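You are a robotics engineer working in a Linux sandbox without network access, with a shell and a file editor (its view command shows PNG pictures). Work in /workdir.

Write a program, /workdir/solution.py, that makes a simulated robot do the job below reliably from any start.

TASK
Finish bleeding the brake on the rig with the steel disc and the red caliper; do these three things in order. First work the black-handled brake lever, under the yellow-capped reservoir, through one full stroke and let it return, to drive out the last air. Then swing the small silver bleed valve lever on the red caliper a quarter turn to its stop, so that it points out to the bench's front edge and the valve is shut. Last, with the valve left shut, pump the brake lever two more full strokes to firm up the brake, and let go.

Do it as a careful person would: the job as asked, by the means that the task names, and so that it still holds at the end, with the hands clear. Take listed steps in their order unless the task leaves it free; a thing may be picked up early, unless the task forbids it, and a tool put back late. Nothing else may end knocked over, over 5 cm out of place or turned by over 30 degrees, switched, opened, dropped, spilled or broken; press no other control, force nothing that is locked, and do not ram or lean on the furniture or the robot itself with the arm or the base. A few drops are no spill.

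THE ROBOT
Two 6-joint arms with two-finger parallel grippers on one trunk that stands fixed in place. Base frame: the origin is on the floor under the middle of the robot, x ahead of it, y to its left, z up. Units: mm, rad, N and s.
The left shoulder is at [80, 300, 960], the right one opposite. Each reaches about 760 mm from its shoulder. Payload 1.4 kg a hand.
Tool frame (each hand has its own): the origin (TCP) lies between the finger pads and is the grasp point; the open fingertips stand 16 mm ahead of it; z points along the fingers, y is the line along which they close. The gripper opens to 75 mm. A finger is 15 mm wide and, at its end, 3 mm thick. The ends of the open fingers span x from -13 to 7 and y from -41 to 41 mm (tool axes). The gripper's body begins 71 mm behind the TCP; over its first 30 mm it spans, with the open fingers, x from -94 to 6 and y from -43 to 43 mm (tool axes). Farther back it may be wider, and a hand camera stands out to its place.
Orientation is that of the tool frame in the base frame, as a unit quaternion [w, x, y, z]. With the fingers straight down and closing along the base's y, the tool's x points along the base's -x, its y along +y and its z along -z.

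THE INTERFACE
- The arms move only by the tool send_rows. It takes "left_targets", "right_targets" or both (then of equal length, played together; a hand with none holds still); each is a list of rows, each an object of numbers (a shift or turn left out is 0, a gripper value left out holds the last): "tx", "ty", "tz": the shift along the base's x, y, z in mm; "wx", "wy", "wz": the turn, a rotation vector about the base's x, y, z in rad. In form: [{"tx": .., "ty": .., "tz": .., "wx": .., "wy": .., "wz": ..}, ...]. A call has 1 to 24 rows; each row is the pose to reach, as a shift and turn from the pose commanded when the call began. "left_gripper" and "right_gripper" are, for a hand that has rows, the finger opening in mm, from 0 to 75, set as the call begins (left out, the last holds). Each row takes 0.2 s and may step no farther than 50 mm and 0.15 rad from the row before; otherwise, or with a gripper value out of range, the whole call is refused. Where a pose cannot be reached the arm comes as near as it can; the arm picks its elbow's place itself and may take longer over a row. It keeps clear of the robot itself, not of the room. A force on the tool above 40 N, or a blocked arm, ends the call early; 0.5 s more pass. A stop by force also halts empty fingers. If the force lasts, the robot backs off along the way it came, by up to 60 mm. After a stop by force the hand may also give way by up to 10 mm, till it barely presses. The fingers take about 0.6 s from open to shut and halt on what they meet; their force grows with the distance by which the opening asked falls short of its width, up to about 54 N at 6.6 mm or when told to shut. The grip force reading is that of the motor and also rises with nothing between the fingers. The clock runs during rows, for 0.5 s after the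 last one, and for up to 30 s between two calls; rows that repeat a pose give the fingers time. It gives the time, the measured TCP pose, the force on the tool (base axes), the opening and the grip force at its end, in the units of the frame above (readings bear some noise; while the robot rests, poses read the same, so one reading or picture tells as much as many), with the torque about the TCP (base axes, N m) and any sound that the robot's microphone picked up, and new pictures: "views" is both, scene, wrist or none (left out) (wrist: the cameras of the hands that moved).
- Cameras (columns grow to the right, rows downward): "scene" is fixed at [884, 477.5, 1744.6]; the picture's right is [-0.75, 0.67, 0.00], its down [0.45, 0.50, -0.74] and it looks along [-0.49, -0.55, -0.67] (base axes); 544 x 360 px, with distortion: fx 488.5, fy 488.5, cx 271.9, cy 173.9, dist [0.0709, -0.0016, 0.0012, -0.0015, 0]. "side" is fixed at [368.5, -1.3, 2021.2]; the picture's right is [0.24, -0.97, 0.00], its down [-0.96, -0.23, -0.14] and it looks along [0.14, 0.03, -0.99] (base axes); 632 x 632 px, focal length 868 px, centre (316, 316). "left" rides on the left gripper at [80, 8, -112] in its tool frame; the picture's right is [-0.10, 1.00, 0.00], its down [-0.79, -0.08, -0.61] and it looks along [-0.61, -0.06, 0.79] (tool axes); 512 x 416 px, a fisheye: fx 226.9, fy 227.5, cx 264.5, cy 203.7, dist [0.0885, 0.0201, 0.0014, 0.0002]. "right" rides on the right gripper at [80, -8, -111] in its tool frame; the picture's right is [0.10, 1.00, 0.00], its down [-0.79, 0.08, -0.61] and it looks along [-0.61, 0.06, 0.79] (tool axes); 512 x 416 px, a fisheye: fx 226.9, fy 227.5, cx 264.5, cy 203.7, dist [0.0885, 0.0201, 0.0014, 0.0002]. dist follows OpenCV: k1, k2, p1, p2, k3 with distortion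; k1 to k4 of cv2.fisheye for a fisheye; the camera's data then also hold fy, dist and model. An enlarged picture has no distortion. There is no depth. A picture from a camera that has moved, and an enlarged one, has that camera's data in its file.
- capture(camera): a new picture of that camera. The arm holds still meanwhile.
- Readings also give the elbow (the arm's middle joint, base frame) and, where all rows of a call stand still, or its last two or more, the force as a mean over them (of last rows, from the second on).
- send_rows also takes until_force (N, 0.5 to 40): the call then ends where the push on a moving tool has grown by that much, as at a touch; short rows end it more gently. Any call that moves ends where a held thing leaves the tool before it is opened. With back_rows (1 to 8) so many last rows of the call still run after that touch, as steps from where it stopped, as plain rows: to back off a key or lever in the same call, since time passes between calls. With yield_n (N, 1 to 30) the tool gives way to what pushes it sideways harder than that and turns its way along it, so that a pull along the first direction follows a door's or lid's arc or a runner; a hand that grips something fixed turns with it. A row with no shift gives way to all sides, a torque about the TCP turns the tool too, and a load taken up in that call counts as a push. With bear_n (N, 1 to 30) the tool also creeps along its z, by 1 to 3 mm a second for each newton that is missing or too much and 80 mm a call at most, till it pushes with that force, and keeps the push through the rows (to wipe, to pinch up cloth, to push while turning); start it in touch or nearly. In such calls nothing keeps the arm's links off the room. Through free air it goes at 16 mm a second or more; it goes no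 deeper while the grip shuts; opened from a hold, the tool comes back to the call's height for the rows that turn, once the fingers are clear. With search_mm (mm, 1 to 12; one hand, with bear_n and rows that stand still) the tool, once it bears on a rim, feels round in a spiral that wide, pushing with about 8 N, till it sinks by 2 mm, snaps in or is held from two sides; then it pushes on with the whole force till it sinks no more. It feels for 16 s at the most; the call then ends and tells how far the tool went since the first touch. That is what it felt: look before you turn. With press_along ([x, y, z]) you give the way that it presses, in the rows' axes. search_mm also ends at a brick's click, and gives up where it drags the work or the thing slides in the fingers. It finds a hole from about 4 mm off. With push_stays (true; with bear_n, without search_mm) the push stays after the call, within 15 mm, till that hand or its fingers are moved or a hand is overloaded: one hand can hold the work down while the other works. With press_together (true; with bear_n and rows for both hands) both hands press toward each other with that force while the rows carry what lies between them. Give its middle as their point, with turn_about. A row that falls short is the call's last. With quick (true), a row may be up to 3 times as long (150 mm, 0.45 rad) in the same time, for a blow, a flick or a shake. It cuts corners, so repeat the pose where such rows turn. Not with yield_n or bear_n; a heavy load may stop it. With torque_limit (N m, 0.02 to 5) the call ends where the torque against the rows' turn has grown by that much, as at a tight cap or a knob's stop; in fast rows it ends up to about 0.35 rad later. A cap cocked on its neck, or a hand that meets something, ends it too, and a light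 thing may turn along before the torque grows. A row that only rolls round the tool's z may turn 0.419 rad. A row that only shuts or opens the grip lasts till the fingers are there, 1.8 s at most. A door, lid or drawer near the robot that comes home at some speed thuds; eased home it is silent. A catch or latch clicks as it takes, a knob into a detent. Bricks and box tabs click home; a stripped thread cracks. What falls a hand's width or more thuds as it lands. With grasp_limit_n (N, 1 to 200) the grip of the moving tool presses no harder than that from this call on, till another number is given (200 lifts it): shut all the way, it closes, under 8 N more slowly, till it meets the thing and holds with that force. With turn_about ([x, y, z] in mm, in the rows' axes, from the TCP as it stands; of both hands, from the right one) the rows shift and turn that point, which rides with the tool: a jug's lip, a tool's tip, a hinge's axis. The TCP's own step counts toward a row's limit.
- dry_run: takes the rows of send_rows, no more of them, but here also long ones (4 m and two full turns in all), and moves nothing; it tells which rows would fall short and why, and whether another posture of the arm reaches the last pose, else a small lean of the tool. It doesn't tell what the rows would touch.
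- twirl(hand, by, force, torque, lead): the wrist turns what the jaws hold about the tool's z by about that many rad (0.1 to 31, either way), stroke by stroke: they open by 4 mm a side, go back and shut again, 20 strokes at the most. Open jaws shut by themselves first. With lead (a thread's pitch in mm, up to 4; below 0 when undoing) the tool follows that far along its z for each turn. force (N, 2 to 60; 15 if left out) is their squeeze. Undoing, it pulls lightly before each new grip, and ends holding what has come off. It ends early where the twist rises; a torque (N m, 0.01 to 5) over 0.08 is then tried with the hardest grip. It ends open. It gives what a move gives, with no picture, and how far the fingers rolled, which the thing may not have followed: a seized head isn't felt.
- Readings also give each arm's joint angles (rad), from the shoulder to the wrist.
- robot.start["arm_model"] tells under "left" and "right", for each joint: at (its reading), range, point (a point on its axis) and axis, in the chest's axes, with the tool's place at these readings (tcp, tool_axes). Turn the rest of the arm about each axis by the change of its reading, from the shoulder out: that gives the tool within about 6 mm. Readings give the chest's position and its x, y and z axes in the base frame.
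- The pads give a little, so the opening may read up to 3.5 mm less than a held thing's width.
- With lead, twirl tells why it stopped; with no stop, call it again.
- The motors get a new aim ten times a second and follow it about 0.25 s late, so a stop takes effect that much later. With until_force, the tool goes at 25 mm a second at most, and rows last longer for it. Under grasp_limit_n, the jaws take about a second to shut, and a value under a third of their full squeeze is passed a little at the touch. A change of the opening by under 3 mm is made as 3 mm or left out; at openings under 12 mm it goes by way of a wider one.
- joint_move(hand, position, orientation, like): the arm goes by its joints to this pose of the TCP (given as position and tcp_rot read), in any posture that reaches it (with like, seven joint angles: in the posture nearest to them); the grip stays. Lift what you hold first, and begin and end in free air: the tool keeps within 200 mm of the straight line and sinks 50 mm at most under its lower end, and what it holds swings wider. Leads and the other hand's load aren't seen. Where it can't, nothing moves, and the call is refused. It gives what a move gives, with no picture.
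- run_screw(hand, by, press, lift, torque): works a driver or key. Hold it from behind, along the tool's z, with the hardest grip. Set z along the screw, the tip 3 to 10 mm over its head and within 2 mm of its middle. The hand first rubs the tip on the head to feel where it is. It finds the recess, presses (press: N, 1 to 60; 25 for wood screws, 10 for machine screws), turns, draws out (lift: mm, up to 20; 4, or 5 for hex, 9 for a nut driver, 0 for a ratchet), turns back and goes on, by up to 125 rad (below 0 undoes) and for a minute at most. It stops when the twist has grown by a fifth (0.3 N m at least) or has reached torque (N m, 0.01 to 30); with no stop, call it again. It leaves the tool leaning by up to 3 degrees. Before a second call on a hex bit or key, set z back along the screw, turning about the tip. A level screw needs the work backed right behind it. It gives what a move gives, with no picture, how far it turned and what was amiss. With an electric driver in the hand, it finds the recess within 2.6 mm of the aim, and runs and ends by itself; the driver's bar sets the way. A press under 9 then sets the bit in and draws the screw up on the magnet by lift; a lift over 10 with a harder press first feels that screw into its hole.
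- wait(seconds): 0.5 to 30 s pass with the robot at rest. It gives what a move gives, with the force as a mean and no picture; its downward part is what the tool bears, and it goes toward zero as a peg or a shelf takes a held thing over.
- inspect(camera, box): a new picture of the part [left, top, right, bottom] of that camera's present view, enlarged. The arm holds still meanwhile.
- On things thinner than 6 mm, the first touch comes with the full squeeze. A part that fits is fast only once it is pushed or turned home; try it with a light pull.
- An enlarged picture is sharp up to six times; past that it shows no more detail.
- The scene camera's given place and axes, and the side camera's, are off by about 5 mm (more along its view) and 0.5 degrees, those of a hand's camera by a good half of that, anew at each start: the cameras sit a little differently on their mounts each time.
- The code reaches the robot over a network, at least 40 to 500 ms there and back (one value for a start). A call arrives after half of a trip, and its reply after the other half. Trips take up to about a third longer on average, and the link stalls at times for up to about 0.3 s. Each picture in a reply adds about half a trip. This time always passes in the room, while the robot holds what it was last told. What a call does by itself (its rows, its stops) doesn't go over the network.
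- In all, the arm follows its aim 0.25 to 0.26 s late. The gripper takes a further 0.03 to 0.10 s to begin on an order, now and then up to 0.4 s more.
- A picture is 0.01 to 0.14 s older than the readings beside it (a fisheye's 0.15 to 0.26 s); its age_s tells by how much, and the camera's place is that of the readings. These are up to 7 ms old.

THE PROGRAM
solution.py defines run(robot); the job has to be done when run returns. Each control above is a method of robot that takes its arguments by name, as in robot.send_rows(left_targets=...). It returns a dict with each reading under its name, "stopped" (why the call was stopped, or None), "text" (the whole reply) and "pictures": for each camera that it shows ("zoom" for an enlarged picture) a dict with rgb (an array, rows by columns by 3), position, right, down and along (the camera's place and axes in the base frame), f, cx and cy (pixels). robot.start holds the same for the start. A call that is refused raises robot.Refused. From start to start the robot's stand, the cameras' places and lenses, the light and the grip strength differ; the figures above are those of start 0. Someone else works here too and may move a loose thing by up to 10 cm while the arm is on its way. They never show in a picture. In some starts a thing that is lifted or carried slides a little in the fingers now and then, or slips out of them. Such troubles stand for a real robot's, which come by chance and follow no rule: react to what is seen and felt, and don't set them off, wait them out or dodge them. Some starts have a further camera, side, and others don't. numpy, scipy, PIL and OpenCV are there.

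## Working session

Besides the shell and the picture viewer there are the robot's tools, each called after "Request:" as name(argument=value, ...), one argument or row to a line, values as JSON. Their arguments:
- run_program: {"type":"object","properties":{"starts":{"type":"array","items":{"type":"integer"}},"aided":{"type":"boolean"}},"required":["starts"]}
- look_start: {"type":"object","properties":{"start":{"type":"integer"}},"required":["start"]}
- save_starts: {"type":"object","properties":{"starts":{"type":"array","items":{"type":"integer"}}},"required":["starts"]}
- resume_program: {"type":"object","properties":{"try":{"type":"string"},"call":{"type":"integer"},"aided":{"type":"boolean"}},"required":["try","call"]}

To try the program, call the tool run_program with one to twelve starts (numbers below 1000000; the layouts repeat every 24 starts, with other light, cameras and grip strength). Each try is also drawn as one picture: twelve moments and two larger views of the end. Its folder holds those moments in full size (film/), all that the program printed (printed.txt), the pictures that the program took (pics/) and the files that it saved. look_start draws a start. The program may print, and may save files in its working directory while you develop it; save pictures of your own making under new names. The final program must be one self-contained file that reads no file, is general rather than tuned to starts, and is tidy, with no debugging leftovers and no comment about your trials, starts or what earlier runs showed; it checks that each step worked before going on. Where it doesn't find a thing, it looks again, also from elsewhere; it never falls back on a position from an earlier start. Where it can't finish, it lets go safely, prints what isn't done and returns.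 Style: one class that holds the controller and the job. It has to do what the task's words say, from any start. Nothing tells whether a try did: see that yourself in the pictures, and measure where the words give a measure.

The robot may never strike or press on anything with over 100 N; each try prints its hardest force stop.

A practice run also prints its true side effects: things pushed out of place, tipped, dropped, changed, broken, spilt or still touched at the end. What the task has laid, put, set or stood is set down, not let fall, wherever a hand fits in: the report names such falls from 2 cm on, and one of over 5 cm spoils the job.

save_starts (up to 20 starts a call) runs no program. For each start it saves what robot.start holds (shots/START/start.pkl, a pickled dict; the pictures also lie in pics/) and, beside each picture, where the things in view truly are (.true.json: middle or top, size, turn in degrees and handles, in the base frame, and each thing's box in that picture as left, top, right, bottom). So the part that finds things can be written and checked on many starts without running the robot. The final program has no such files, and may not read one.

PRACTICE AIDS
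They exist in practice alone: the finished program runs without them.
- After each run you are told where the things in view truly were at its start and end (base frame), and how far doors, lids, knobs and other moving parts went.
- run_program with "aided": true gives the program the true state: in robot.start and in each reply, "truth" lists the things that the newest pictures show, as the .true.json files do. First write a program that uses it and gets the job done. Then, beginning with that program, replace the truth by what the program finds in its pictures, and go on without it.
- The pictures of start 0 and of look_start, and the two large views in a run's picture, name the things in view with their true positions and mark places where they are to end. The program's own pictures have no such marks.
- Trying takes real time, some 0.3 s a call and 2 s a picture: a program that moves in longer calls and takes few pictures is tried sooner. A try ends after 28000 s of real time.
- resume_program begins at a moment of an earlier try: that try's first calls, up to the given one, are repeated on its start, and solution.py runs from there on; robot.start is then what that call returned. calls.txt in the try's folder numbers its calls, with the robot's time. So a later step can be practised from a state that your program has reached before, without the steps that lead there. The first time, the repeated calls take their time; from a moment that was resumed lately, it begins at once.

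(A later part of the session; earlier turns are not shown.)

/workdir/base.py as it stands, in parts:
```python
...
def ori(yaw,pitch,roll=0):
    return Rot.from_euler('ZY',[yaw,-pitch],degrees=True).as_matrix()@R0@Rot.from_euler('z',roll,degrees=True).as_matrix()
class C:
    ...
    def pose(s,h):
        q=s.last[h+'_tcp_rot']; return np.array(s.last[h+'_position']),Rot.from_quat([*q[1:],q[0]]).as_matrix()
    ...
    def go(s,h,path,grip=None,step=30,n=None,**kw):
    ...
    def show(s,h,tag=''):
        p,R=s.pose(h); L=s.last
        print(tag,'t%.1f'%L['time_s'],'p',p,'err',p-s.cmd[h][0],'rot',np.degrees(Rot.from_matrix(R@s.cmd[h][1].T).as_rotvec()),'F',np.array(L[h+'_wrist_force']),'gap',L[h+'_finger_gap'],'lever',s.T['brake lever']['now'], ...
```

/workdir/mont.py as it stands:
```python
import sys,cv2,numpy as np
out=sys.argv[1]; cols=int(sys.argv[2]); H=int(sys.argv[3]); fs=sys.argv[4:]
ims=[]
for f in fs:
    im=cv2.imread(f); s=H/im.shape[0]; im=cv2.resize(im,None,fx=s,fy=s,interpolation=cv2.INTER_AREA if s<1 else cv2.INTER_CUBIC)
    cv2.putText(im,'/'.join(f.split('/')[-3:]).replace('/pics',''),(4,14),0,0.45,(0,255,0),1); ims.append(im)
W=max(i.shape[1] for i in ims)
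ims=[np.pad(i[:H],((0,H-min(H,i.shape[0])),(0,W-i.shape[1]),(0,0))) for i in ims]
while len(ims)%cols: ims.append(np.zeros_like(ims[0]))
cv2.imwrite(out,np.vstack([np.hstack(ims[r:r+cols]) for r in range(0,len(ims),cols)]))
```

Request:
run_program(
  starts=[16],
  aided=true,
)

```text
start 16: the program ran to its end; ended at 33 s after 26 calls; force stops 0; side effects: none; picture: runs/004_start16/film.png
truly, at the start (base frame, mm): brake lever middle [544.0, 115.0, 1066.0], turned to -0.0 degrees (shut 0.0, open 22.0); bleed valve lever middle [650.0, -158.0, 1090.0], turned to 90.0 degrees (shut 0.0, open 90.0); sleeved wire middle [480.0, 300.0, 863.0], turned 90.0 degrees; tarnished points cover middle [530.0, 380.0, 873.0], turned 90.0 degrees; crankcase cover middle [570.0, -420.0, 875.0], turned 90.0 degrees; locating dowel middle [570.0, -420.0, 894.0], slid to 0.0 (shut 0.0, open 10.0); brake fluid cup middle [650.0, 220.0, 895.0], turned 90.0 degrees; cordless heat gun middle [689.0, 378.0, 890.0], turned 90.0 degrees; bolt middle [606.0, 561.0, 866.0], turned -147.0 degrees; rubber mallet middle [750.0, -410.0, 889.0], turned 90.0 degrees; drill drawer middle [600.0, 550.0, 724.0], slid to 0.0 (shut 0.0, open 340.0); brake bleeding rig gauge needle middle [627.0, -23.0, 913.0], turned to -0.0 degrees (shut 0.0, open 270.0); heat gun switch middle [762.0, 340.0, 943.0], turned to -0.0 degrees (shut 0.0, open 56.0); polishing mop middle [650.0, 561.0, 1040.0], turned to 0.0 degrees (shut 0.0, open 360.0); brake fluid reservoir middle [685.0, 65.0, 1085.0], slid to -0.0 (shut 0.0, open 0.0); brake fluid reservoir cap middle [685.0, 65.0, 1120.0], turned 90.0 degrees
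truly, at the end (base frame, mm): brake lever middle [544.0, 115.0, 1066.0], turned to -0.0 degrees (shut 0.0, open 22.0); bleed valve lever middle [650.0, -158.0, 1090.0], turned to 90.0 degrees (shut 0.0, open 90.0); brake fluid reservoir cap middle [685.0, 65.0, 1120.0], turned 90.0 degrees; brake fluid reservoir middle [685.0, 65.0, 1085.0], slid to -0.0 (shut 0.0, open 0.0); rubber mallet middle [750.0, -410.0, 889.0], turned 90.0 degrees; brake bleeding rig gauge needle middle [627.0, -23.0, 913.0], turned to -0.0 degrees (shut 0.0, open 270.0); locating dowel middle [570.0, -420.0, 894.0], slid to 0.0 (shut 0.0, open 10.0); sleeved wire middle [480.0, 300.0, 863.0], turned 90.0 degrees; brake fluid cup middle [650.0, 220.0, 895.0], turned 90.0 degrees; crankcase cover middle [570.0, -420.0, 875.0], turned 90.0 degrees; air box lid middle [632.0, -585.0, 1201.0], turned to -0.0 degrees (shut 0.0, open 100.0); tarnished points cover middle [530.0, 380.0, 873.0], turned 90.0 degrees; cordless heat gun middle [689.0, 378.0, 890.0], turned 90.0 degrees; heat gun switch middle [762.0, 340.0, 943.0], turned to -0.0 degrees (shut 0.0, open 56.0)
truly, parts that move: brake lever turns from 0 (shut) to 22 (open) degrees: -0 at the start, -0 to 14.1 on the way, -0 at the end; bleed valve lever turns from 0 (shut) to 90 (open) degrees: 90 at the start, 90 to 90 on the way, 90 at the end; locating dowel slides from 0 (shut) to 10 (open) mm: 0 at the start, 0 to 0 on the way, 0 at the end; drill drawer slides from 0 (shut) to 340 (open) mm: 0 at the start, 0 to 0 on the way, 0 at the end; brake bleeding rig gauge needle turns from 0 (shut) to 270 (open) degrees: -0 at the start, -0 to -0 on the way, -0 at the end; heat gun switch turns from 0 (shut) to 56 (open) degrees: -0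 at the start, -0 to -0 on the way, -0 at the end; polishing mop turns from 0 (shut) to 360 (open) degrees: 0 at the start, 0 to 0 on the way, 0 at the end; brake fluid reservoir slides from 0 (shut) to 0 (open) mm: -0 at the start, -0 to -0 on the way, -0 at the end
.5 -4.6 -0.8] F [-1.7 -2.5  9. ] gap 22.0 lever 4.1 valve 90.0 gauge -0.0
20 t18.3 p [ 486.5  109.1 1074.9] err [ 1.2 -5.9 39.3] rot [-1.7 -5.3 -0.8] F [-3.4 -2.4 12.4] gap 22.0 lever 4.9 valve 90.0 gauge -0.0
24 t19.3 p [ 486.2  108.8 1071.6] err [-0.1 -6.2 45.4] rot [-1.8 -5.7 -0.8] F [-7.2 -1.3 13. ] gap 22.0 lever 6.2 valve 90.0 gauge -0.0
28 t20.3 p [ 485.5  109.1 1065.4] err [-2.5 -5.9 48.5] rot [-1.9 -5.9 -0.9] F [-8.5 -1.7 12.3] gap 22.0 lever 8.8 valve 90.0 gauge -0.0
32 t21.3 p [ 485.1  109.1 1059.4] err [-5.1 -5.9 51.6] rot [-1.8 -5.7 -1. ] F [-13.6   1.3  13.3] gap 22.0 lever 11.4 valve 90.0 gauge -0.0
36 t22.3 p [ 484.9  108.8 1052.9] err [-8.2 -6.2 54.1] rot [-1.7 -5.5 -0.9] F [-14.6   0.9  15.1] gap 22.0 lever 14.1 valve 90.0 gauge -0.0
20 t23.9 p [ 485.2  108.8 1067.7] err [-0.1 -6.2 32.1] rot [-2.  -4.8 -0.6] F [-9.1  1.5  3.7] gap 22.0 lever 8.2 valve 90.0 gauge -0.0
10 t25.1 p [ 486.6  108.8 1077. ] err [ 0.9 -6.2 17.9] rot [-1.9 -3.  -0.4] F [-6.   1.6  0.3] gap 22.0 lever 4.2 valve 90.0 gauge -0.0
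0 t26.3 p [ 488.9  109.1 1086.9] err [-1.3 -5.9  4.7] rot [-1.5 -0.8 -0.6] F [-2.2  0.7 -0.1] gap 22.0 lever -0.0 valve 90.0 gauge -0.0
 t28.1 p [ 487.9  111.  1085.6] err [-2.3 -4.   3.4] rot [-0.7 -0.4 -0.6] F [-1.6 -0.2 -0.2] gap 75.0 lever -0.0 valve 90.0 gauge -0.0
 t29.4 p [ 443.9  114.  1135.4] err [ 3.7 -1.  -6.8] rot [ 0.4  0.5 -0.4] F [-0.2  0.6 -1.1] gap 75.0 lever -0.0 valve 90.0 gauge -0.0
 t31.3 p [ 566.8 -244.7 1149.8] err [-3.2  0.3 -0.2] rot [-0.2  0.5 -0. ] F [-7.9  3.2 -4.8] gap 75.0 lever -0.0 valve 90.0 gauge -0.0
 t32.9 p [ 628.8 -222.6 1130.3] err [-1.2 -2.6  0.3] rot [-0.1  0.3 -0.4] F [-10.8   0.1  -4.4] gap 75.0 lever -0.0 valve 90.0 gauge -0.0
time_s: 26.3
left_position: [488.9, 109.1, 1086.9]
left_tcp_rot: [0.429, -0.001, 0.903, -0.014]
left_wrist_force: [-2.2, 0.7, -0.1]
left_torque: [-0.23, -0.14, -0.09]
left_finger_gap: 22.0
left_gripper_force: 51.3
left_joint angles: [0.517, 0.218, 0.0, 1.36, 0.738, 1.943, 0.356]
left_elbow: [127.1, 262.0, 1218.0]
right_position: [420.5, -280.7, 1180.6]
right_tcp_rot: [0.46, -0.113, 0.879, 0.059]
right_wrist_force: [-1.1, 0.3, -2.5]
right_torque: [0.0, -0.03, -0.02]
right_finger_gap: 75.0
right_gripper_force: 0.0
right_joint angles: [-0.035, -0.155, 0.0, 1.407, 0.946, 1.332, -0.169]
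right_elbow: [38.9, -298.9, 1220.8]
left joints allow a turn about the tool's z of: [2.443, -1.745]
chest position: [0.0, 0.0, 960.0]
chest axes: [[1.0, 0.0, 0.0], [0.0, 1.0, 0.0], [0.0, 0.0, 1.0]]
```

```bash
cd /workdir; head -12 runs/004_start16/printed.txt; ls runs/004_start16/pics/*.png | xargs -n1 basename | tr '\n' ' '; cd runs/004_start16/pics; python3 ../../../mont.py /workdir/m.jpg 4 400 $(ls *.png | grep -v ^000)
```

```text
 t3.3 p [ 398.4  278.7 1179.3] err [-1.6 -1.3 -0.7] rot [0.  0.2 0.1] F [-4.  -0.6 -6.3] gap 75.0 lever -0.0 valve 90.0 gauge -0.0
 t6.6 p [ 420.3 -280.4 1179.2] err [ 0.3 -0.4 -0.8] rot [ 0.1 -0.1 -0.2] F [-4.9  1.3 -7.3] gap 75.0 lever -0.0 valve 90.0 gauge -0.0
 t8.5 p [ 438.   115.9 1143.6] err [-2.2  0.9  1.4] rot [-0.2 -0.3 -0.5] F [-4.2  5.1 -5.8] gap 75.0 lever -0.0 valve 90.0 gauge -0.0
 t10.9 p [ 488.6  114.5 1087.8] err [-1.6 -0.5  5.6] rot [-0.2 -0.6 -0.1] F [-0.2 -1.1  2.5] gap 75.0 lever -0.0 valve 90.0 gauge -0.0
 t13.0 p [ 488.9  109.2 1087.2] err [-1.3 -5.8  5. ] rot [-1.1 -0.7 -0.8] F [ 0.1 -1.3  2.8] gap 22.0 lever -0.0 valve 90.0 gauge -0.0
4 t14.2 p [ 488.1  108.9 1085.1] err [ 0.1 -6.1 12. ] rot [-1.1 -1.7 -0.8] F [ 1.9 -3.6  5.7] gap 22.0 lever 1.0 valve 90.0 gauge -0.0
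8 t15.2 p [ 487.7  109.  1082.6] err [ 1.4 -6.  18.8] rot [-1.4 -2.7 -0.8] F [ 0.7 -3.6  7.2] gap 22.0 lever 2.1 valve 90.0 gauge -0.0
12 t16.2 p [ 487.2  108.8 1079.9] err [ 1.9 -6.2 25.5] rot [-1.4 -3.6 -0.8] F [-1.5 -2.3  8.6] gap 22.0 lever 3.0 valve 90.0 gauge -0.0
16 t17.3 p [ 486.6  108.9 1077.3] err [ 1.6 -6.1 32.3] rot [-1.5 -4.6 -0.8] F [-1.7 -2.5  9. ] gap 22.0 lever 4.1 valve 90.0 gauge -0.0
20 t18.3 p [ 486.5  109.1 1074.9] err [ 1.2 -5.9 39.3] rot [-1.7 -5.3 -0.8] F [-3.4 -2.4 12.4] gap 22.0 lever 4.9 valve 90.0 gauge -0.0
24 t19.3 p [ 486.2  108.8 1071.6] err [-0.1 -6.2 45.4] rot [-1.8 -5.7 -0.8] F [-7.2 -1.3 13. ] gap 22.0 lever 6.2 valve 90.0 gauge -0.0
28 t20.3 p [ 485.5  109.1 1065.4] err [-2.5 -5.9 48.5] rot [-1.9 -5.9 -0.9] F [-8.5 -1.7 12.3] gap 22.0 lever 8.8 valve 90.0 gauge -0.0
000_left.png 000_right.png 000_scene.png 000_side.png 001_left.png 002_right.png 004_left.png 005_zoom.png 006_left.png 006_scene.png 007_left.png 007_scene.png 018_scene.png 019_left.png 026_right.png 027_zoom.png 028_right.png 028_scene.png 029_zoom.png 
```

View /workdir/m.jpg

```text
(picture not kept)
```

```bash
cd /workdir; cat base.py > solution.py; cat >> solution.py <<'E'
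def run(robot):
    c=C(robot)
    lp=np.array(c.T['brake lever']['pivot']); vp=np.array(c.T['bleed valve lever']['pivot'])
    c.go('left',[([390,300,980],ori(0,10)),([390,300,1100],ori(0,45)),([400,280,1180],ori(-15,55))],views='wrist')
    c.go('right',[([390,-300,980],ori(0,10)),([390,-300,1100],ori(0,45)),([420,-280,1180],ori(15,55))],views='wrist')
    RL=145
    def lev(a,r=RL):
        a=np.radians(16-a); return lp+[-r*np.cos(a),0,r*np.sin(a)]
    def tan(a):
        a=np.radians(16-a); return np.array([-np.sin(a),0,-np.cos(a)])
    def strokes(n):
        Q=ori(0,45)
        c.go('left',[(lev(0)+[-50,0,60],Q)])
        c.go('left',[(lev(0)+[3,0,-6],Q)],step=10); c.show('left')
        c.go('left',[c.cmd['left']],grip=0,n=5); c.show('left')
        p0=c.pose('left')[0]; c0=c.cmd['left'][0]
        for k in range(n):
            lead=0;a=0;hist=[]
            for i in range(16):
                lead+=15
                r=c.go('left',[(lev(a)+tan(a)*(lead-np.radians(a)*RL)+(p0-lev(0)),ori(0,45+a*0.7))],n=2)
                p=c.pose('left')[0]; a=np.degrees((p-p0)@tan(a/2)/RL); c.show('left','%d %.1f'%(lead,a))
                hist.append(a)
                if r['stopped'] or (len(hist)>3 and a>18 and a-hist[-3]<0.8): break
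            c.go('left',[(c0+[0,0,5],Q)],step=15); c.show('left','up')
        c.go('left',[c.cmd['left']],grip=75,n=4)
        c.go('left',[(lev(0)+[-50,0,60],Q)]); c.show('left')
    strokes(1)
    c.go('left',[([400,280,1180],ori(-15,55))])
    RV=63
    def val(a,r=RV):
        a=np.radians(a); return vp+[-r*np.cos(a),-r*np.sin(a),3]
    def vt(a):
        a=np.radians(a); return np.array([-np.sin(a),np.cos(a),0])
    c.go('right',[(val(90)+[-80,-60,90],ori(35,70))],views='wrist',grip=55); c.show('right')
    c.go('right',[(val(90)+[-10,-25,45],ori(60,80))],views='wrist'); c.show('right')
    c.go('right',[(val(90),ori(60,80))],step=10,views='both'); c.show('right')
    robot.capture(camera='side')
    c.go('right',[c.cmd['right']],grip=0,n=5,views='both'); c.show('right')
    lead=0;hist=[]
    for i in range(20):
        d=c.pose('right')[0]-vp; a=np.degrees(np.arctan2(-d[1],-d[0]))
        lead+=15
        r=c.go('right',[(val(a)+vt(a)*(lead-np.radians(90-a)*RV),ori(min(60,max(0,a-10)),80))],n=3)
        d=c.pose('right')[0]-vp; a=np.degrees(np.arctan2(-d[1],-d[0])); c.show('right','%d %.1f'%(lead,a)); hist.append(a)
        if r['stopped'] or (len(hist)>3 and a<15 and hist[-3]-a<1.5): break
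    robot.capture(camera='side'); robot.capture(camera='right')
    c.go('right',[c.pose('right')],step=15); c.show('right')
    c.go('right',[c.cmd['right']],grip=55,n=4); c.show('right')
    c.go('right',[(val(0)+[-50,0,40],ori(0,75)),([420,-280,1180],ori(15,55))],views='wrist'); c.show('right')
    strokes(2)
E
```

```text
(no output)
```

Request:
run_program(
  starts=[16],
  aided=true,
)

```text
start 16: the program ran to its end; ended at 98 s after 72 calls; force stops 3, the hardest at 48 N; side effects: none; picture: runs/005_start16/film.png
truly, at the start (base frame, mm): brake lever middle [544.0, 115.0, 1066.0], turned to -0.0 degrees (shut 0.0, open 22.0); bleed valve lever middle [650.0, -158.0, 1090.0], turned to 90.0 degrees (shut 0.0, open 90.0); sleeved wire middle [480.0, 300.0, 863.0], turned 90.0 degrees; tarnished points cover middle [530.0, 380.0, 873.0], turned 90.0 degrees; crankcase cover middle [570.0, -420.0, 875.0], turned 90.0 degrees; locating dowel middle [570.0, -420.0, 894.0], slid to 0.0 (shut 0.0, open 10.0); brake fluid cup middle [650.0, 220.0, 895.0], turned 90.0 degrees; cordless heat gun middle [689.0, 378.0, 890.0], turned 90.0 degrees; bolt middle [606.0, 561.0, 866.0], turned -147.0 degrees; rubber mallet middle [750.0, -410.0, 889.0], turned 90.0 degrees; drill drawer middle [600.0, 550.0, 724.0], slid to 0.0 (shut 0.0, open 340.0); brake bleeding rig gauge needle middle [627.0, -23.0, 913.0], turned to -0.0 degrees (shut 0.0, open 270.0); heat gun switch middle [762.0, 340.0, 943.0], turned to -0.0 degrees (shut 0.0, open 56.0); polishing mop middle [650.0, 561.0, 1040.0], turned to 0.0 degrees (shut 0.0, open 360.0); brake fluid reservoir middle [685.0, 65.0, 1085.0], slid to -0.0 (shut 0.0, open 0.0); brake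 fluid reservoir cap middle [685.0, 65.0, 1120.0], turned 90.0 degrees
truly, at the end (base frame, mm): brake lever middle [544.0, 115.0, 1066.0], turned to -0.0 degrees (shut 0.0, open 22.0); bleed valve lever middle [650.0, -158.0, 1090.0], turned to 89.8 degrees (shut 0.0, open 90.0); brake fluid reservoir middle [685.0, 65.0, 1085.0], slid to -0.0 (shut 0.0, open 0.0); brake fluid reservoir cap middle [685.0, 65.0, 1120.0], turned 90.0 degrees; sleeved wire middle [480.0, 300.0, 863.0], turned 90.0 degrees; brake bleeding rig gauge needle middle [627.0, -23.0, 913.0], turned to -0.0 degrees (shut 0.0, open 270.0); brake fluid cup middle [650.0, 220.0, 895.0], turned 90.0 degrees; tarnished points cover middle [530.0, 380.0, 873.0], turned 90.0 degrees; locating dowel middle [570.0, -420.0, 894.0], slid to 0.0 (shut 0.0, open 10.0); air box lid middle [632.0, -585.0, 1201.0], turned to -0.0 degrees (shut 0.0, open 100.0); crankcase cover middle [570.0, -420.0, 875.0], turned 90.0 degrees; cordless heat gun middle [689.0, 378.0, 890.0], turned 90.0 degrees; heat gun switch middle [762.0, 340.0, 943.0], turned to -0.0 degrees (shut 0.0, open 56.0)
truly, parts that move: brake lever turns from 0 (shut) to 22 (open) degrees: -0 at the start, -0 to 22 on the way, -0 at the end; bleed valve lever turns from 0 (shut) to 90 (open) degrees: 90 at the start, 89.8 to 90 on the way, 89.8 at the end; locating dowel slides from 0 (shut) to 10 (open) mm: 0 at the start, 0 to 0 on the way, 0 at the end; drill drawer slides from 0 (shut) to 340 (open) mm: 0 at the start, 0 to 0 on the way, 0 at the end; brake bleeding rig gauge needle turns from 0 (shut) to 270 (open) degrees: -0 at the start, -0 to -0 on the way, -0 at the end; heat gun switch turns from 0 (shut) to 56 (open) degrees: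 -0 at the start, -0 to -0 on the way, -0 at the end; polishing mop turns from 0 (shut) to 360 (open) degrees: 0 at the start, 0 to 0 on the way, 0 at the end; brake fluid reservoir slides from 0 (shut) to 0 (open) mm: -0 at the start, -0 to -0 on the way, -0 at the end
er 14.7 valve 89.8 gauge -0.0
75 16.7 t80.2 p [ 488.5  107.3 1013.4] err [10.6 -1.3 31. ] rot [-2.3 -7.8 -0.6] F [-12.7   5.2  12.6] gap 19.5 lever 18.8 valve 89.8 gauge -0.0
heard thud
90 19.6 t81.2 p [ 490.8  107.6 1006.1] err [10.4 -1.  38.8] rot [-2.5 -8.5 -0.2] F [-17.5   5.   16.7] gap 19.5 lever 22.0 valve 89.8 gauge -0.0
105 21.7 t82.2 p [ 493.3  107.6 1000.8] err [ 9.8 -1.  48.4] rot [ -2.3 -10.1   0.7] F [-21.7   5.8  19.2] gap 19.5 lever 22.0 valve 89.8 gauge -0.0
STOP stopped in row 2 (left hand): the force on the tool passed its limit at 42 N (the readings are from after the stop); the commanded pose is now the measured one
120 8.3 t83.4 p [ 495.4  109.7 1034.9] err [0. 0. 0.] rot [0. 0. 0.] F [-11.1   3.1   7.3] gap 19.5 lever 10.2 valve 89.8 gauge -0.0
up t85.0 p [ 483.3  108.9 1055.6] err [ -0.3  -6.1 -28.4] rot [-1.4  3.6 -0.8] F [-8.7  1.3 -0.1] gap 19.5 lever -0.0 valve 89.8 gauge -0.0
15 4.9 t86.0 p [ 482.8  107.1 1044.6] err [ 1.5 -1.5  2.2] rot [-1.5  0.3 -0.8] F [-3.6  0.9 10.4] gap 19.5 lever 4.4 valve 89.8 gauge -0.0
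30 9.0 t87.0 p [ 483.1  107.4 1033.9] err [ 4.  -1.2  6.4] rot [-1.6 -0.6 -0.7] F [-5.6  1.4 10.8] gap 19.5 lever 9.2 valve 89.8 gauge -0.0
45 12.3 t88.0 p [ 484.3  106.8 1025.2] err [ 6.1 -1.8 12.8] rot [-1.6 -1.2 -0.6] F [-8.1  2.8 12.3] gap 19.5 lever 12.9 valve 89.8 gauge -0.0
60 16.0 t89.0 p [ 485.3  107.3 1015.6] err [ 7.1 -1.3 18.2] rot [-1.5 -2.  -0.3] F [-9.8  3.7 13.7] gap 19.2 lever 17.4 valve 89.8 gauge -0.0
heard thud
75 20.1 t90.1 p [ 488.   107.2 1005.1] err [ 8.2 -1.4 22.8] rot [-1.5 -2.8  0.1] F [-11.1   4.2  16.3] gap 19.5 lever 22.0 valve 89.8 gauge -0.0
90 22.0 t91.1 p [ 491.   107.7 1000.2] err [ 8.1 -0.9 32.8] rot [-1.1 -4.1  0.8] F [-18.1   5.1  18.9] gap 19.5 lever 22.0 valve 89.8 gauge -0.0
105 22.6 t92.1 p [492.9 107.8 998.7] err [ 7.2 -0.8 46.1] rot [-0.9 -5.1  1.6] F [-26.5   8.1  23.1] gap 19.5 lever 22.0 valve 89.8 gauge -0.0
STOP stopped in row 2 (left hand): the force on the tool passed its limit at 47 N (the readings are from after the stop); the commanded pose is now the measured one
120 10.4 t93.1 p [ 492.6  110.  1029.9] err [0. 0. 0.] rot [0. 0. 0.] F [-9.8  2.3  7.3] gap 19.5 lever 11.7 valve 89.8 gauge -0.0
up t94.5 p [ 483.5  109.2 1055.2] err [ -0.1  -5.8 -28.8] rot [-0.7  3.2 -0.8] F [-8.   1.7 -0.7] gap 19.2 lever -0.0 valve 89.8 gauge -0.0
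 t97.6 p [ 433.1  112.6 1106.9] err [  2.5  -2.4 -38.1] rot [-0.1  4.9 -0.9] F [-2.7  3.3 -6.4] gap 74.5 lever -0.0 valve 89.8 gauge -0.0
```

```bash
cd /workdir; head -48 runs/005_start16/printed.txt | cut -c1-170;  cd runs/005_start16/pics; ls *.png | tr '\n' ' '; python3 ../../../mont.py /workdir/m.jpg 4 360 $(ls *.png | grep -v ^000 | tail -n +3)
```

```text
 t10.9 p [ 481.7  115.3 1084.8] err [-1.9  0.3  5.8] rot [-0.4 -0.5  0.3] F [-0.4 -0.5  1.2] gap 75.0 lever -0.0 valve 90.0 gauge -0.0
 t12.9 p [ 482.1  109.1 1083.5] err [-1.5 -5.9  4.5] rot [-1.3 -0.6 -0.8] F [-2.  -0.9  0.4] gap 21.5 lever -0.0 valve 90.0 gauge -0.0
15 1.1 t13.9 p [ 480.5  106.2 1081. ] err [ 2.5 -2.9 11.9] rot [-1.6 -1.7 -1. ] F [ 3.2 -2.   6.5] gap 21.5 lever 1.1 valve 90.0 gauge -0.0
30 3.3 t15.0 p [ 479.3  106.4 1075.5] err [ 4.9 -2.7 21. ] rot [-1.5 -3.  -0.8] F [ 0.8 -0.1  8.3] gap 21.5 lever 3.3 valve 90.0 gauge -0.0
45 5.9 t16.0 p [ 478.2  106.2 1069.1] err [ 6.2 -2.9 29.4] rot [-1.6 -4.1 -0.6] F [ 2.8 -1.9  9.4] gap 21.5 lever 6.0 valve 90.0 gauge -0.0
60 8.8 t17.0 p [ 477.6  107.2 1061.7] err [ 6.8 -1.9 37.1] rot [-1.8 -5.1 -0.6] F [-1.9  0.   8.4] gap 21.5 lever 9.1 valve 90.0 gauge -0.0
75 11.6 t18.0 p [ 477.4  107.7 1054.5] err [ 6.4 -1.4 45.1] rot [-1.9 -6.  -0.3] F [-4.7  0.5 11.9] gap 21.5 lever 11.9 valve 90.0 gauge -0.0
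90 15.2 t19.0 p [ 477.5  107.7 1045.2] err [ 5.2 -1.4 51. ] rot [-1.8 -6.2  0. ] F [-9.4  1.4 13.2] gap 21.2 lever 15.8 valve 90.0 gauge -0.0
heard thud
105 20.3 t20.0 p [ 478.3  107.5 1032.2] err [ 2.7 -1.6 53.2] rot [-2.  -6.4  0.4] F [-13.1   4.9  13.3] gap 21.2 lever 21.2 valve 90.0 gauge -0.0
120 23.2 t21.0 p [ 479.7  107.8 1024.8] err [-2.3 -1.3 60.6] rot [-1.5 -6.2  0.6] F [-18.9   4.   20.6] gap 21.2 lever 22.0 valve 90.0 gauge -0.0
135 23.8 t22.3 p [ 481.2  109.1 1023.2] err [-5.9  0.  73.5] rot [-0.2 -7.8  1.5] F [-29.9   3.5  23.3] gap 21.5 lever 22.0 valve 90.0 gauge -0.0
STOP stopped in row 2 (left hand): the force on the tool passed its limit at 48 N (the readings are from after the stop); the commanded pose is now the measured one
150 14.0 t23.2 p [ 478.4  109.8 1048.2] err [0. 0. 0.] rot [0. 0. 0.] F [-9.1  1.2  7.7] gap 21.8 lever 14.6 valve 90.0 gauge -0.0
up t24.7 p [ 482.2  109.  1080. ] err [-1.4 -6.  -4. ] rot [-1.2 -0.4 -1. ] F [-9.9  1.8 -0.3] gap 21.5 lever -0.0 valve 90.0 gauge -0.0
left hand out of reach, approached as far as the arm can row 1 (row 1: the arm can't take that pose from this posture; short by 0.0 mm and 0.07 rad)
 t27.9 p [ 434.6  113.7 1111.1] err [  4.   -1.3 -33.9] rot [-0.9  0.3 -1.2] F [ 2.1  0.1 -1.6] gap 75.0 lever -0.0 valve 90.0 gauge -0.0
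 t31.7 p [ 566.9 -242.5 1182.9] err [-3.1  0.5 -0.1] rot [-0.2  0.8 -0.6] F [ 0.4  0.8 -0.6] gap 55.0 lever -0.0 valve 90.0 gauge -0.0
 t33.2 p [ 640.  -206.4 1145.5] err [0.  1.6 7.5] rot [-0.1 -0.3 -0.4] F [-2.5  0.  -0.7] gap 55.0 lever -0.0 valve 90.0 gauge -0.0
 t35.0 p [ 651.7 -185.8 1089.6] err [ 1.7 -2.8 -3.4] rot [-0.2  0.5 -0.2] F [-0.4 -1.5 -1. ] gap 55.0 lever -0.0 valve 90.0 gauge -0.0
 t37.3 p [ 653.  -185.9 1096.9] err [ 3.  -2.9  3.9] rot [-0.4 -1.4 -0.3] F [ 3.4 -1.   1.4] gap 0.0 lever -0.0 valve 89.8 gauge -0.0
15 79.0 t38.6 p [ 637.3 -185.4 1085.3] err [ 2.3 -1.7 -7.7] rot [-0.4  0.9 -0.3] F [ 7.1 -1.4  2.4] gap 0.0 lever -0.0 valve 89.8 gauge -0.0
30 65.2 t39.8 p [ 622.1 -180.3 1089.1] err [ 1.7 -1.9 -3.9] rot [-0.3  0.5 -0.1] F [11.2 -1.6  2.8] gap 0.0 lever -0.0 valve 89.8 gauge -0.0
45 52.2 t41.0 p [ 609.7 -172.  1089.4] err [ 2.2 -2.3 -3.6] rot [-0.   0.6 -0.3] F [ 9.2 -1.1  1.6] gap 0.0 lever -0.0 valve 89.8 gauge -0.0
60 38.9 t42.2 p [ 599.2 -161.  1089.7] err [ 2.4 -2.5 -3.3] rot [-0.2  0.3  0.1] F [ 8.8 -0.3  2.6] gap 0.0 lever -0.0 valve 89.8 gauge -0.0
75 25.2 t43.5 p [ 592.2 -147.2 1089.5] err [ 3.  -2.3 -3.5] rot [-0.4  0.5  0. ] F [5.6 0.9 0.8] gap 0.0 lever -0.0 valve 89.8 gauge -0.0
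90 10.2 t44.6 p [ 587.2 -131.3 1089.2] err [ 2.2 -1.4 -3.8] rot [-0.9  0.7 -0.3] F [ 2.4 -0.3  0.2] gap 0.0 lever -0.0 valve 89.8 gauge -0.0
105 -3.7 t46.1 p [ 583.5 -115.7 1095.6] err [-1.4 -1.5  2.6] rot [-0.2  0.1  0.1] F [ 0.4 -1.   0.3] gap 0.0 lever -0.0 valve 89.8 gauge -0.0
120 -16.6 t47.3 p [ 588.4 -101.6 1096.4] err [ 0.2 -2.6  3.4] rot [-0.2 -0.2 -0.1] F [ 0.2 -0.1  0.4] gap 0.0 lever -0.0 valve 89.8 gauge -0.0
135 -30.1 t48.5 p [ 594.7  -87.9 1096.2] err [-0.  -2.9  3.2] rot [-0.2 -0.3 -0.1] F [-4.5 -3.3 -2.4] gap 0.0 lever -0.0 valve 89.8 gauge -0.0
150 -44.6 t49.7 p [ 604.9  -75.6 1096.8] err [ 0.4 -2.7  3.8] rot [-0.3 -0.3 -0.1] F [-4.5 -3.7 -1.9] gap 0.0 lever -0.0 valve 89.8 gauge -0.0
165 -59.3 t50.9 p [ 617.6  -65.5 1097.2] err [ 0.5 -1.8  4.2] rot [-0.3 -0.3 -0.2] F [-5.6 -4.  -2. ] gap 0.0 lever -0.0 valve 89.8 gauge -0.0
180 -71.9 t52.1 p [ 630.1  -59.  1096.9] err [-1.3 -1.3  3.9] rot [-0.2 -0.3 -0.1] F [-8.5 -4.6 -2.8] gap 0.0 lever -0.0 valve 89.8 gauge -0.0
195 -85.0 t53.4 p [ 644.2  -53.4 1097.9] err [-2.4  1.5  4.9] rot [-0.2 -0.3 -0.3] F [-6.7 -3.9 -1.5] gap 0.0 lever -0.0 valve 89.8 gauge -0.0
210 -98.6 t54.6 p [ 659.9  -54.3 1098.4] err [-2.1  1.4  5.4] rot [-0.  -0.4 -0.3] F [-8.7 -4.6 -3.3] gap 0.0 lever -0.0 valve 89.8 gauge -0.0
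225 -112.7 t55.8 p [ 675.3  -59.5 1098.9] err [-1.5  0.8  5.9] rot [ 0.2 -0.5 -0.4] F [-9.1 -4.5 -1.6] gap 0.0 lever -0.0 valve 89.8 gauge -0.0
240 -125.7 t57.0 p [ 688.4  -66.5 1099.2] err [-1.7  2.   6.2] rot [ 0.2 -0.5 -0.4] F [-13.3  -6.   -5.2] gap 0.0 lever -0.0 valve 89.8 gauge -0.0
255 -139.5 t58.2 p [ 699.7  -77.6 1099.1] err [-1.5  1.6  6.1] rot [ 0.2 -0.3 -0.3] F [-9.9 -4.2 -3.1] gap 0.0 lever -0.0 valve 89.8 gauge -0.0
270 -152.8 t59.5 p [ 706.9  -90.8 1100.2] err [-2.5  1.7  7.2] rot [ 0.2 -0.5 -0.4] F [-5.9 -2.5 -1.8] gap 0.0 lever -0.0 valve 89.8 gauge -0.0
285 -166.8 t60.7 p [ 712.8 -105.3 1100. ] err [-1.5  1.9  7. ] rot [ 0.1 -0.5 -0.2] F [3.7 2.6 2.1] gap 0.0 lever -0.0 valve 89.8 gauge -0.0
300 -178.9 t61.9 p [ 716.8 -118.7 1088. ] err [ 1.4  4.1 -5. ] rot [-0.3  0.5 -0.2] F [6.6 3.5 2. ] gap 0.0 lever -0.0 valve 89.8 gauge -0.0
 t63.0 p [ 716.9 -118.4 1088.3] err [0.1 0.3 0.3] rot [ 0.   0.1 -0. ] F [-4.8 -0.6 -1.9] gap 0.0 lever -0.0 valve 89.8 gauge -0.0
 t65.2 p [ 716.9 -118.4 1089.6] err [0.1 0.3 1.6] rot [ 0.   0.1 -0. ] F [-5.3 -2.1 -3.1] gap 55.2 lever -0.0 valve 89.8 gauge -0.0
 t68.6 p [ 421.7 -280.6 1179.9] err [ 1.7 -0.6 -0.1] rot [-0.1 -0.  -0.4] F [-2.6  1.3 -5. ] gap 55.2 lever -0.0 valve 89.8 gauge -0.0
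 t72.9 p [ 485.1  112.9 1058.9] err [  1.5  -2.1 -20.1] rot [-1.7 -1.2 -0.7] F [-0.2 -0.7  2.1] gap 75.0 lever -0.0 valve 89.8 gauge -0.0
 t75.1 p [ 485.4  108.6 1056.8] err [  1.8  -6.4 -22.2] rot [-2.2 -0.9 -1.6] F [-1.1  0.1  0.5] gap 19.5 lever -0.0 valve 89.8 gauge -0.0
15 3.5 t76.2 p [ 485.1  107.3 1047.8] err [ 3.8 -1.3  5.4] rot [-2.3 -3.9 -1.4] F [-2.4  1.5  9.9] gap 19.5 lever 3.4 valve 89.8 gauge -0.0
30 6.5 t77.2 p [ 485.1  107.3 1039.8] err [ 6.5 -1.3 12.2] rot [-2.3 -4.9 -1.5] F [-5.1  1.2 10.5] gap 19.5 lever 7.1 valve 89.8 gauge -0.0
000_left.png 000_right.png 000_scene.png 000_side.png 001_left.png 002_right.png 025_right.png 026_right.png 027_right.png 027_scene.png 028_side.png 029_right.png 029_scene.png 054_side.png 055_right.png 058_right.png 
```

View /workdir/m.jpg

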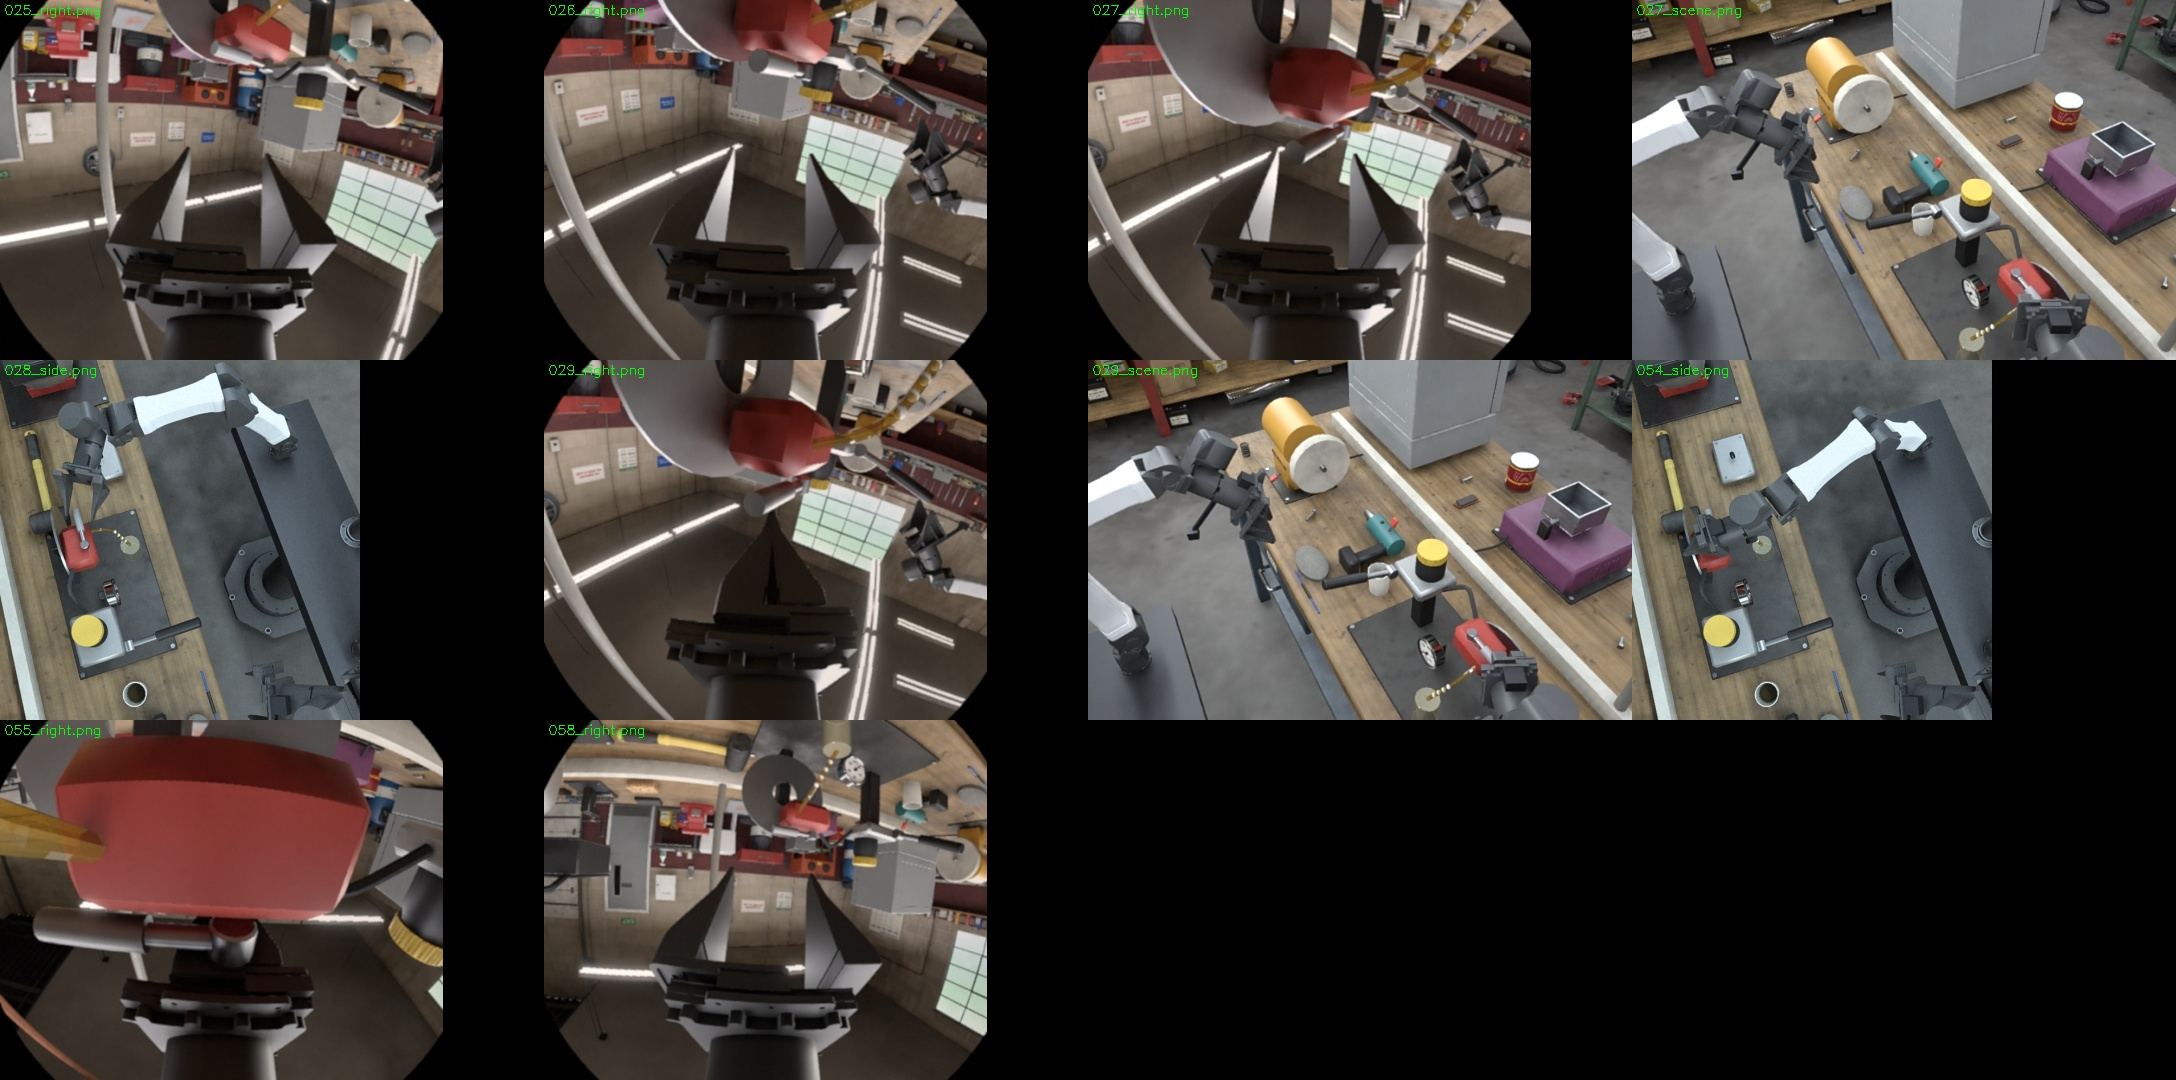

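```bash
cd /workdir; cat base.py > solution.py; cat >> solution.py <<'E'
def proj(p,X):
    d=np.array(X,float)-p['position']
    return p['cx']+p['f']*(d@p['right'])/(d@p['along']), p['cy']+p['f']*(d@p['down'])/(d@p['along'])
def run(robot):
    import pickle
    c=C(robot); D=[]
    lp=np.array(c.T['brake lever']['pivot']); vp=np.array(c.T['bleed valve lever']['pivot'])
    def look(h,tag):
        r=robot.capture(camera=h); D.append((tag,h,r['pictures'][h],c.pose(h) if h in('left','right') else None,c.last.get(h+'_finger_gap')))
    def zoom(cam,X,h,tag):
        p=robot.start['pictures'][cam]
        u,v=proj(p,X); r=h*p['f']/np.linalg.norm(X-p['position']); H,W=p['rgb'].shape[:2]
        box=[int(max(0,u-r)),int(max(0,v-r)),int(min(W,u+r)),int(min(H,v+r))]
        if box[2]-box[0]>20 and box[3]-box[1]>20: D.append((tag,cam,robot.inspect(camera=cam,box=box)['pictures']['zoom'],None,None))
    for cam in ('side','scene'):
        D.append(('start',cam,robot.start['pictures'][cam],None,None))
        zoom(cam,(lp+vp)/2+[-20,0,-60],220,'zoom')
    c.go('left',[([380,300,980],ori(0,10)),([370,300,1100],ori(0,45)),([380,280,1200],ori(-20,60))]); look('left','survey')
    c.go('right',[([380,-300,980],ori(0,10)),([370,-300,1100],ori(0,45)),([380,-280,1200],ori(20,60))]); look('right','survey')
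    look('scene','raised')
    c.go('left',[(lp+[-170,0,100],ori(0,48))]); look('left','lever_pre')
    c.go('left',[(lp+[-150,0,70],ori(0,46))]); look('left','lever_near')
    c.go('left',[(lp+[-170,0,100],ori(0,48)),([380,280,1200],ori(-20,60))])
    c.go('right',[(vp+[-110,-100,70],ori(30,65))],grip=55); look('right','valve_far')
    c.go('right',[(vp+[-35,-105,40],ori(55,78))]); look('right','valve_pre')
    c.go('right',[(vp+[-25,-110,5],ori(58,80))]); look('right','valve_level')
    pickle.dump((vp,D),open('data_%d.pkl'%(int(abs(robot.start['pictures']['scene']['position'][0])*10)),'wb'))
E
```

```text
(no output)
```

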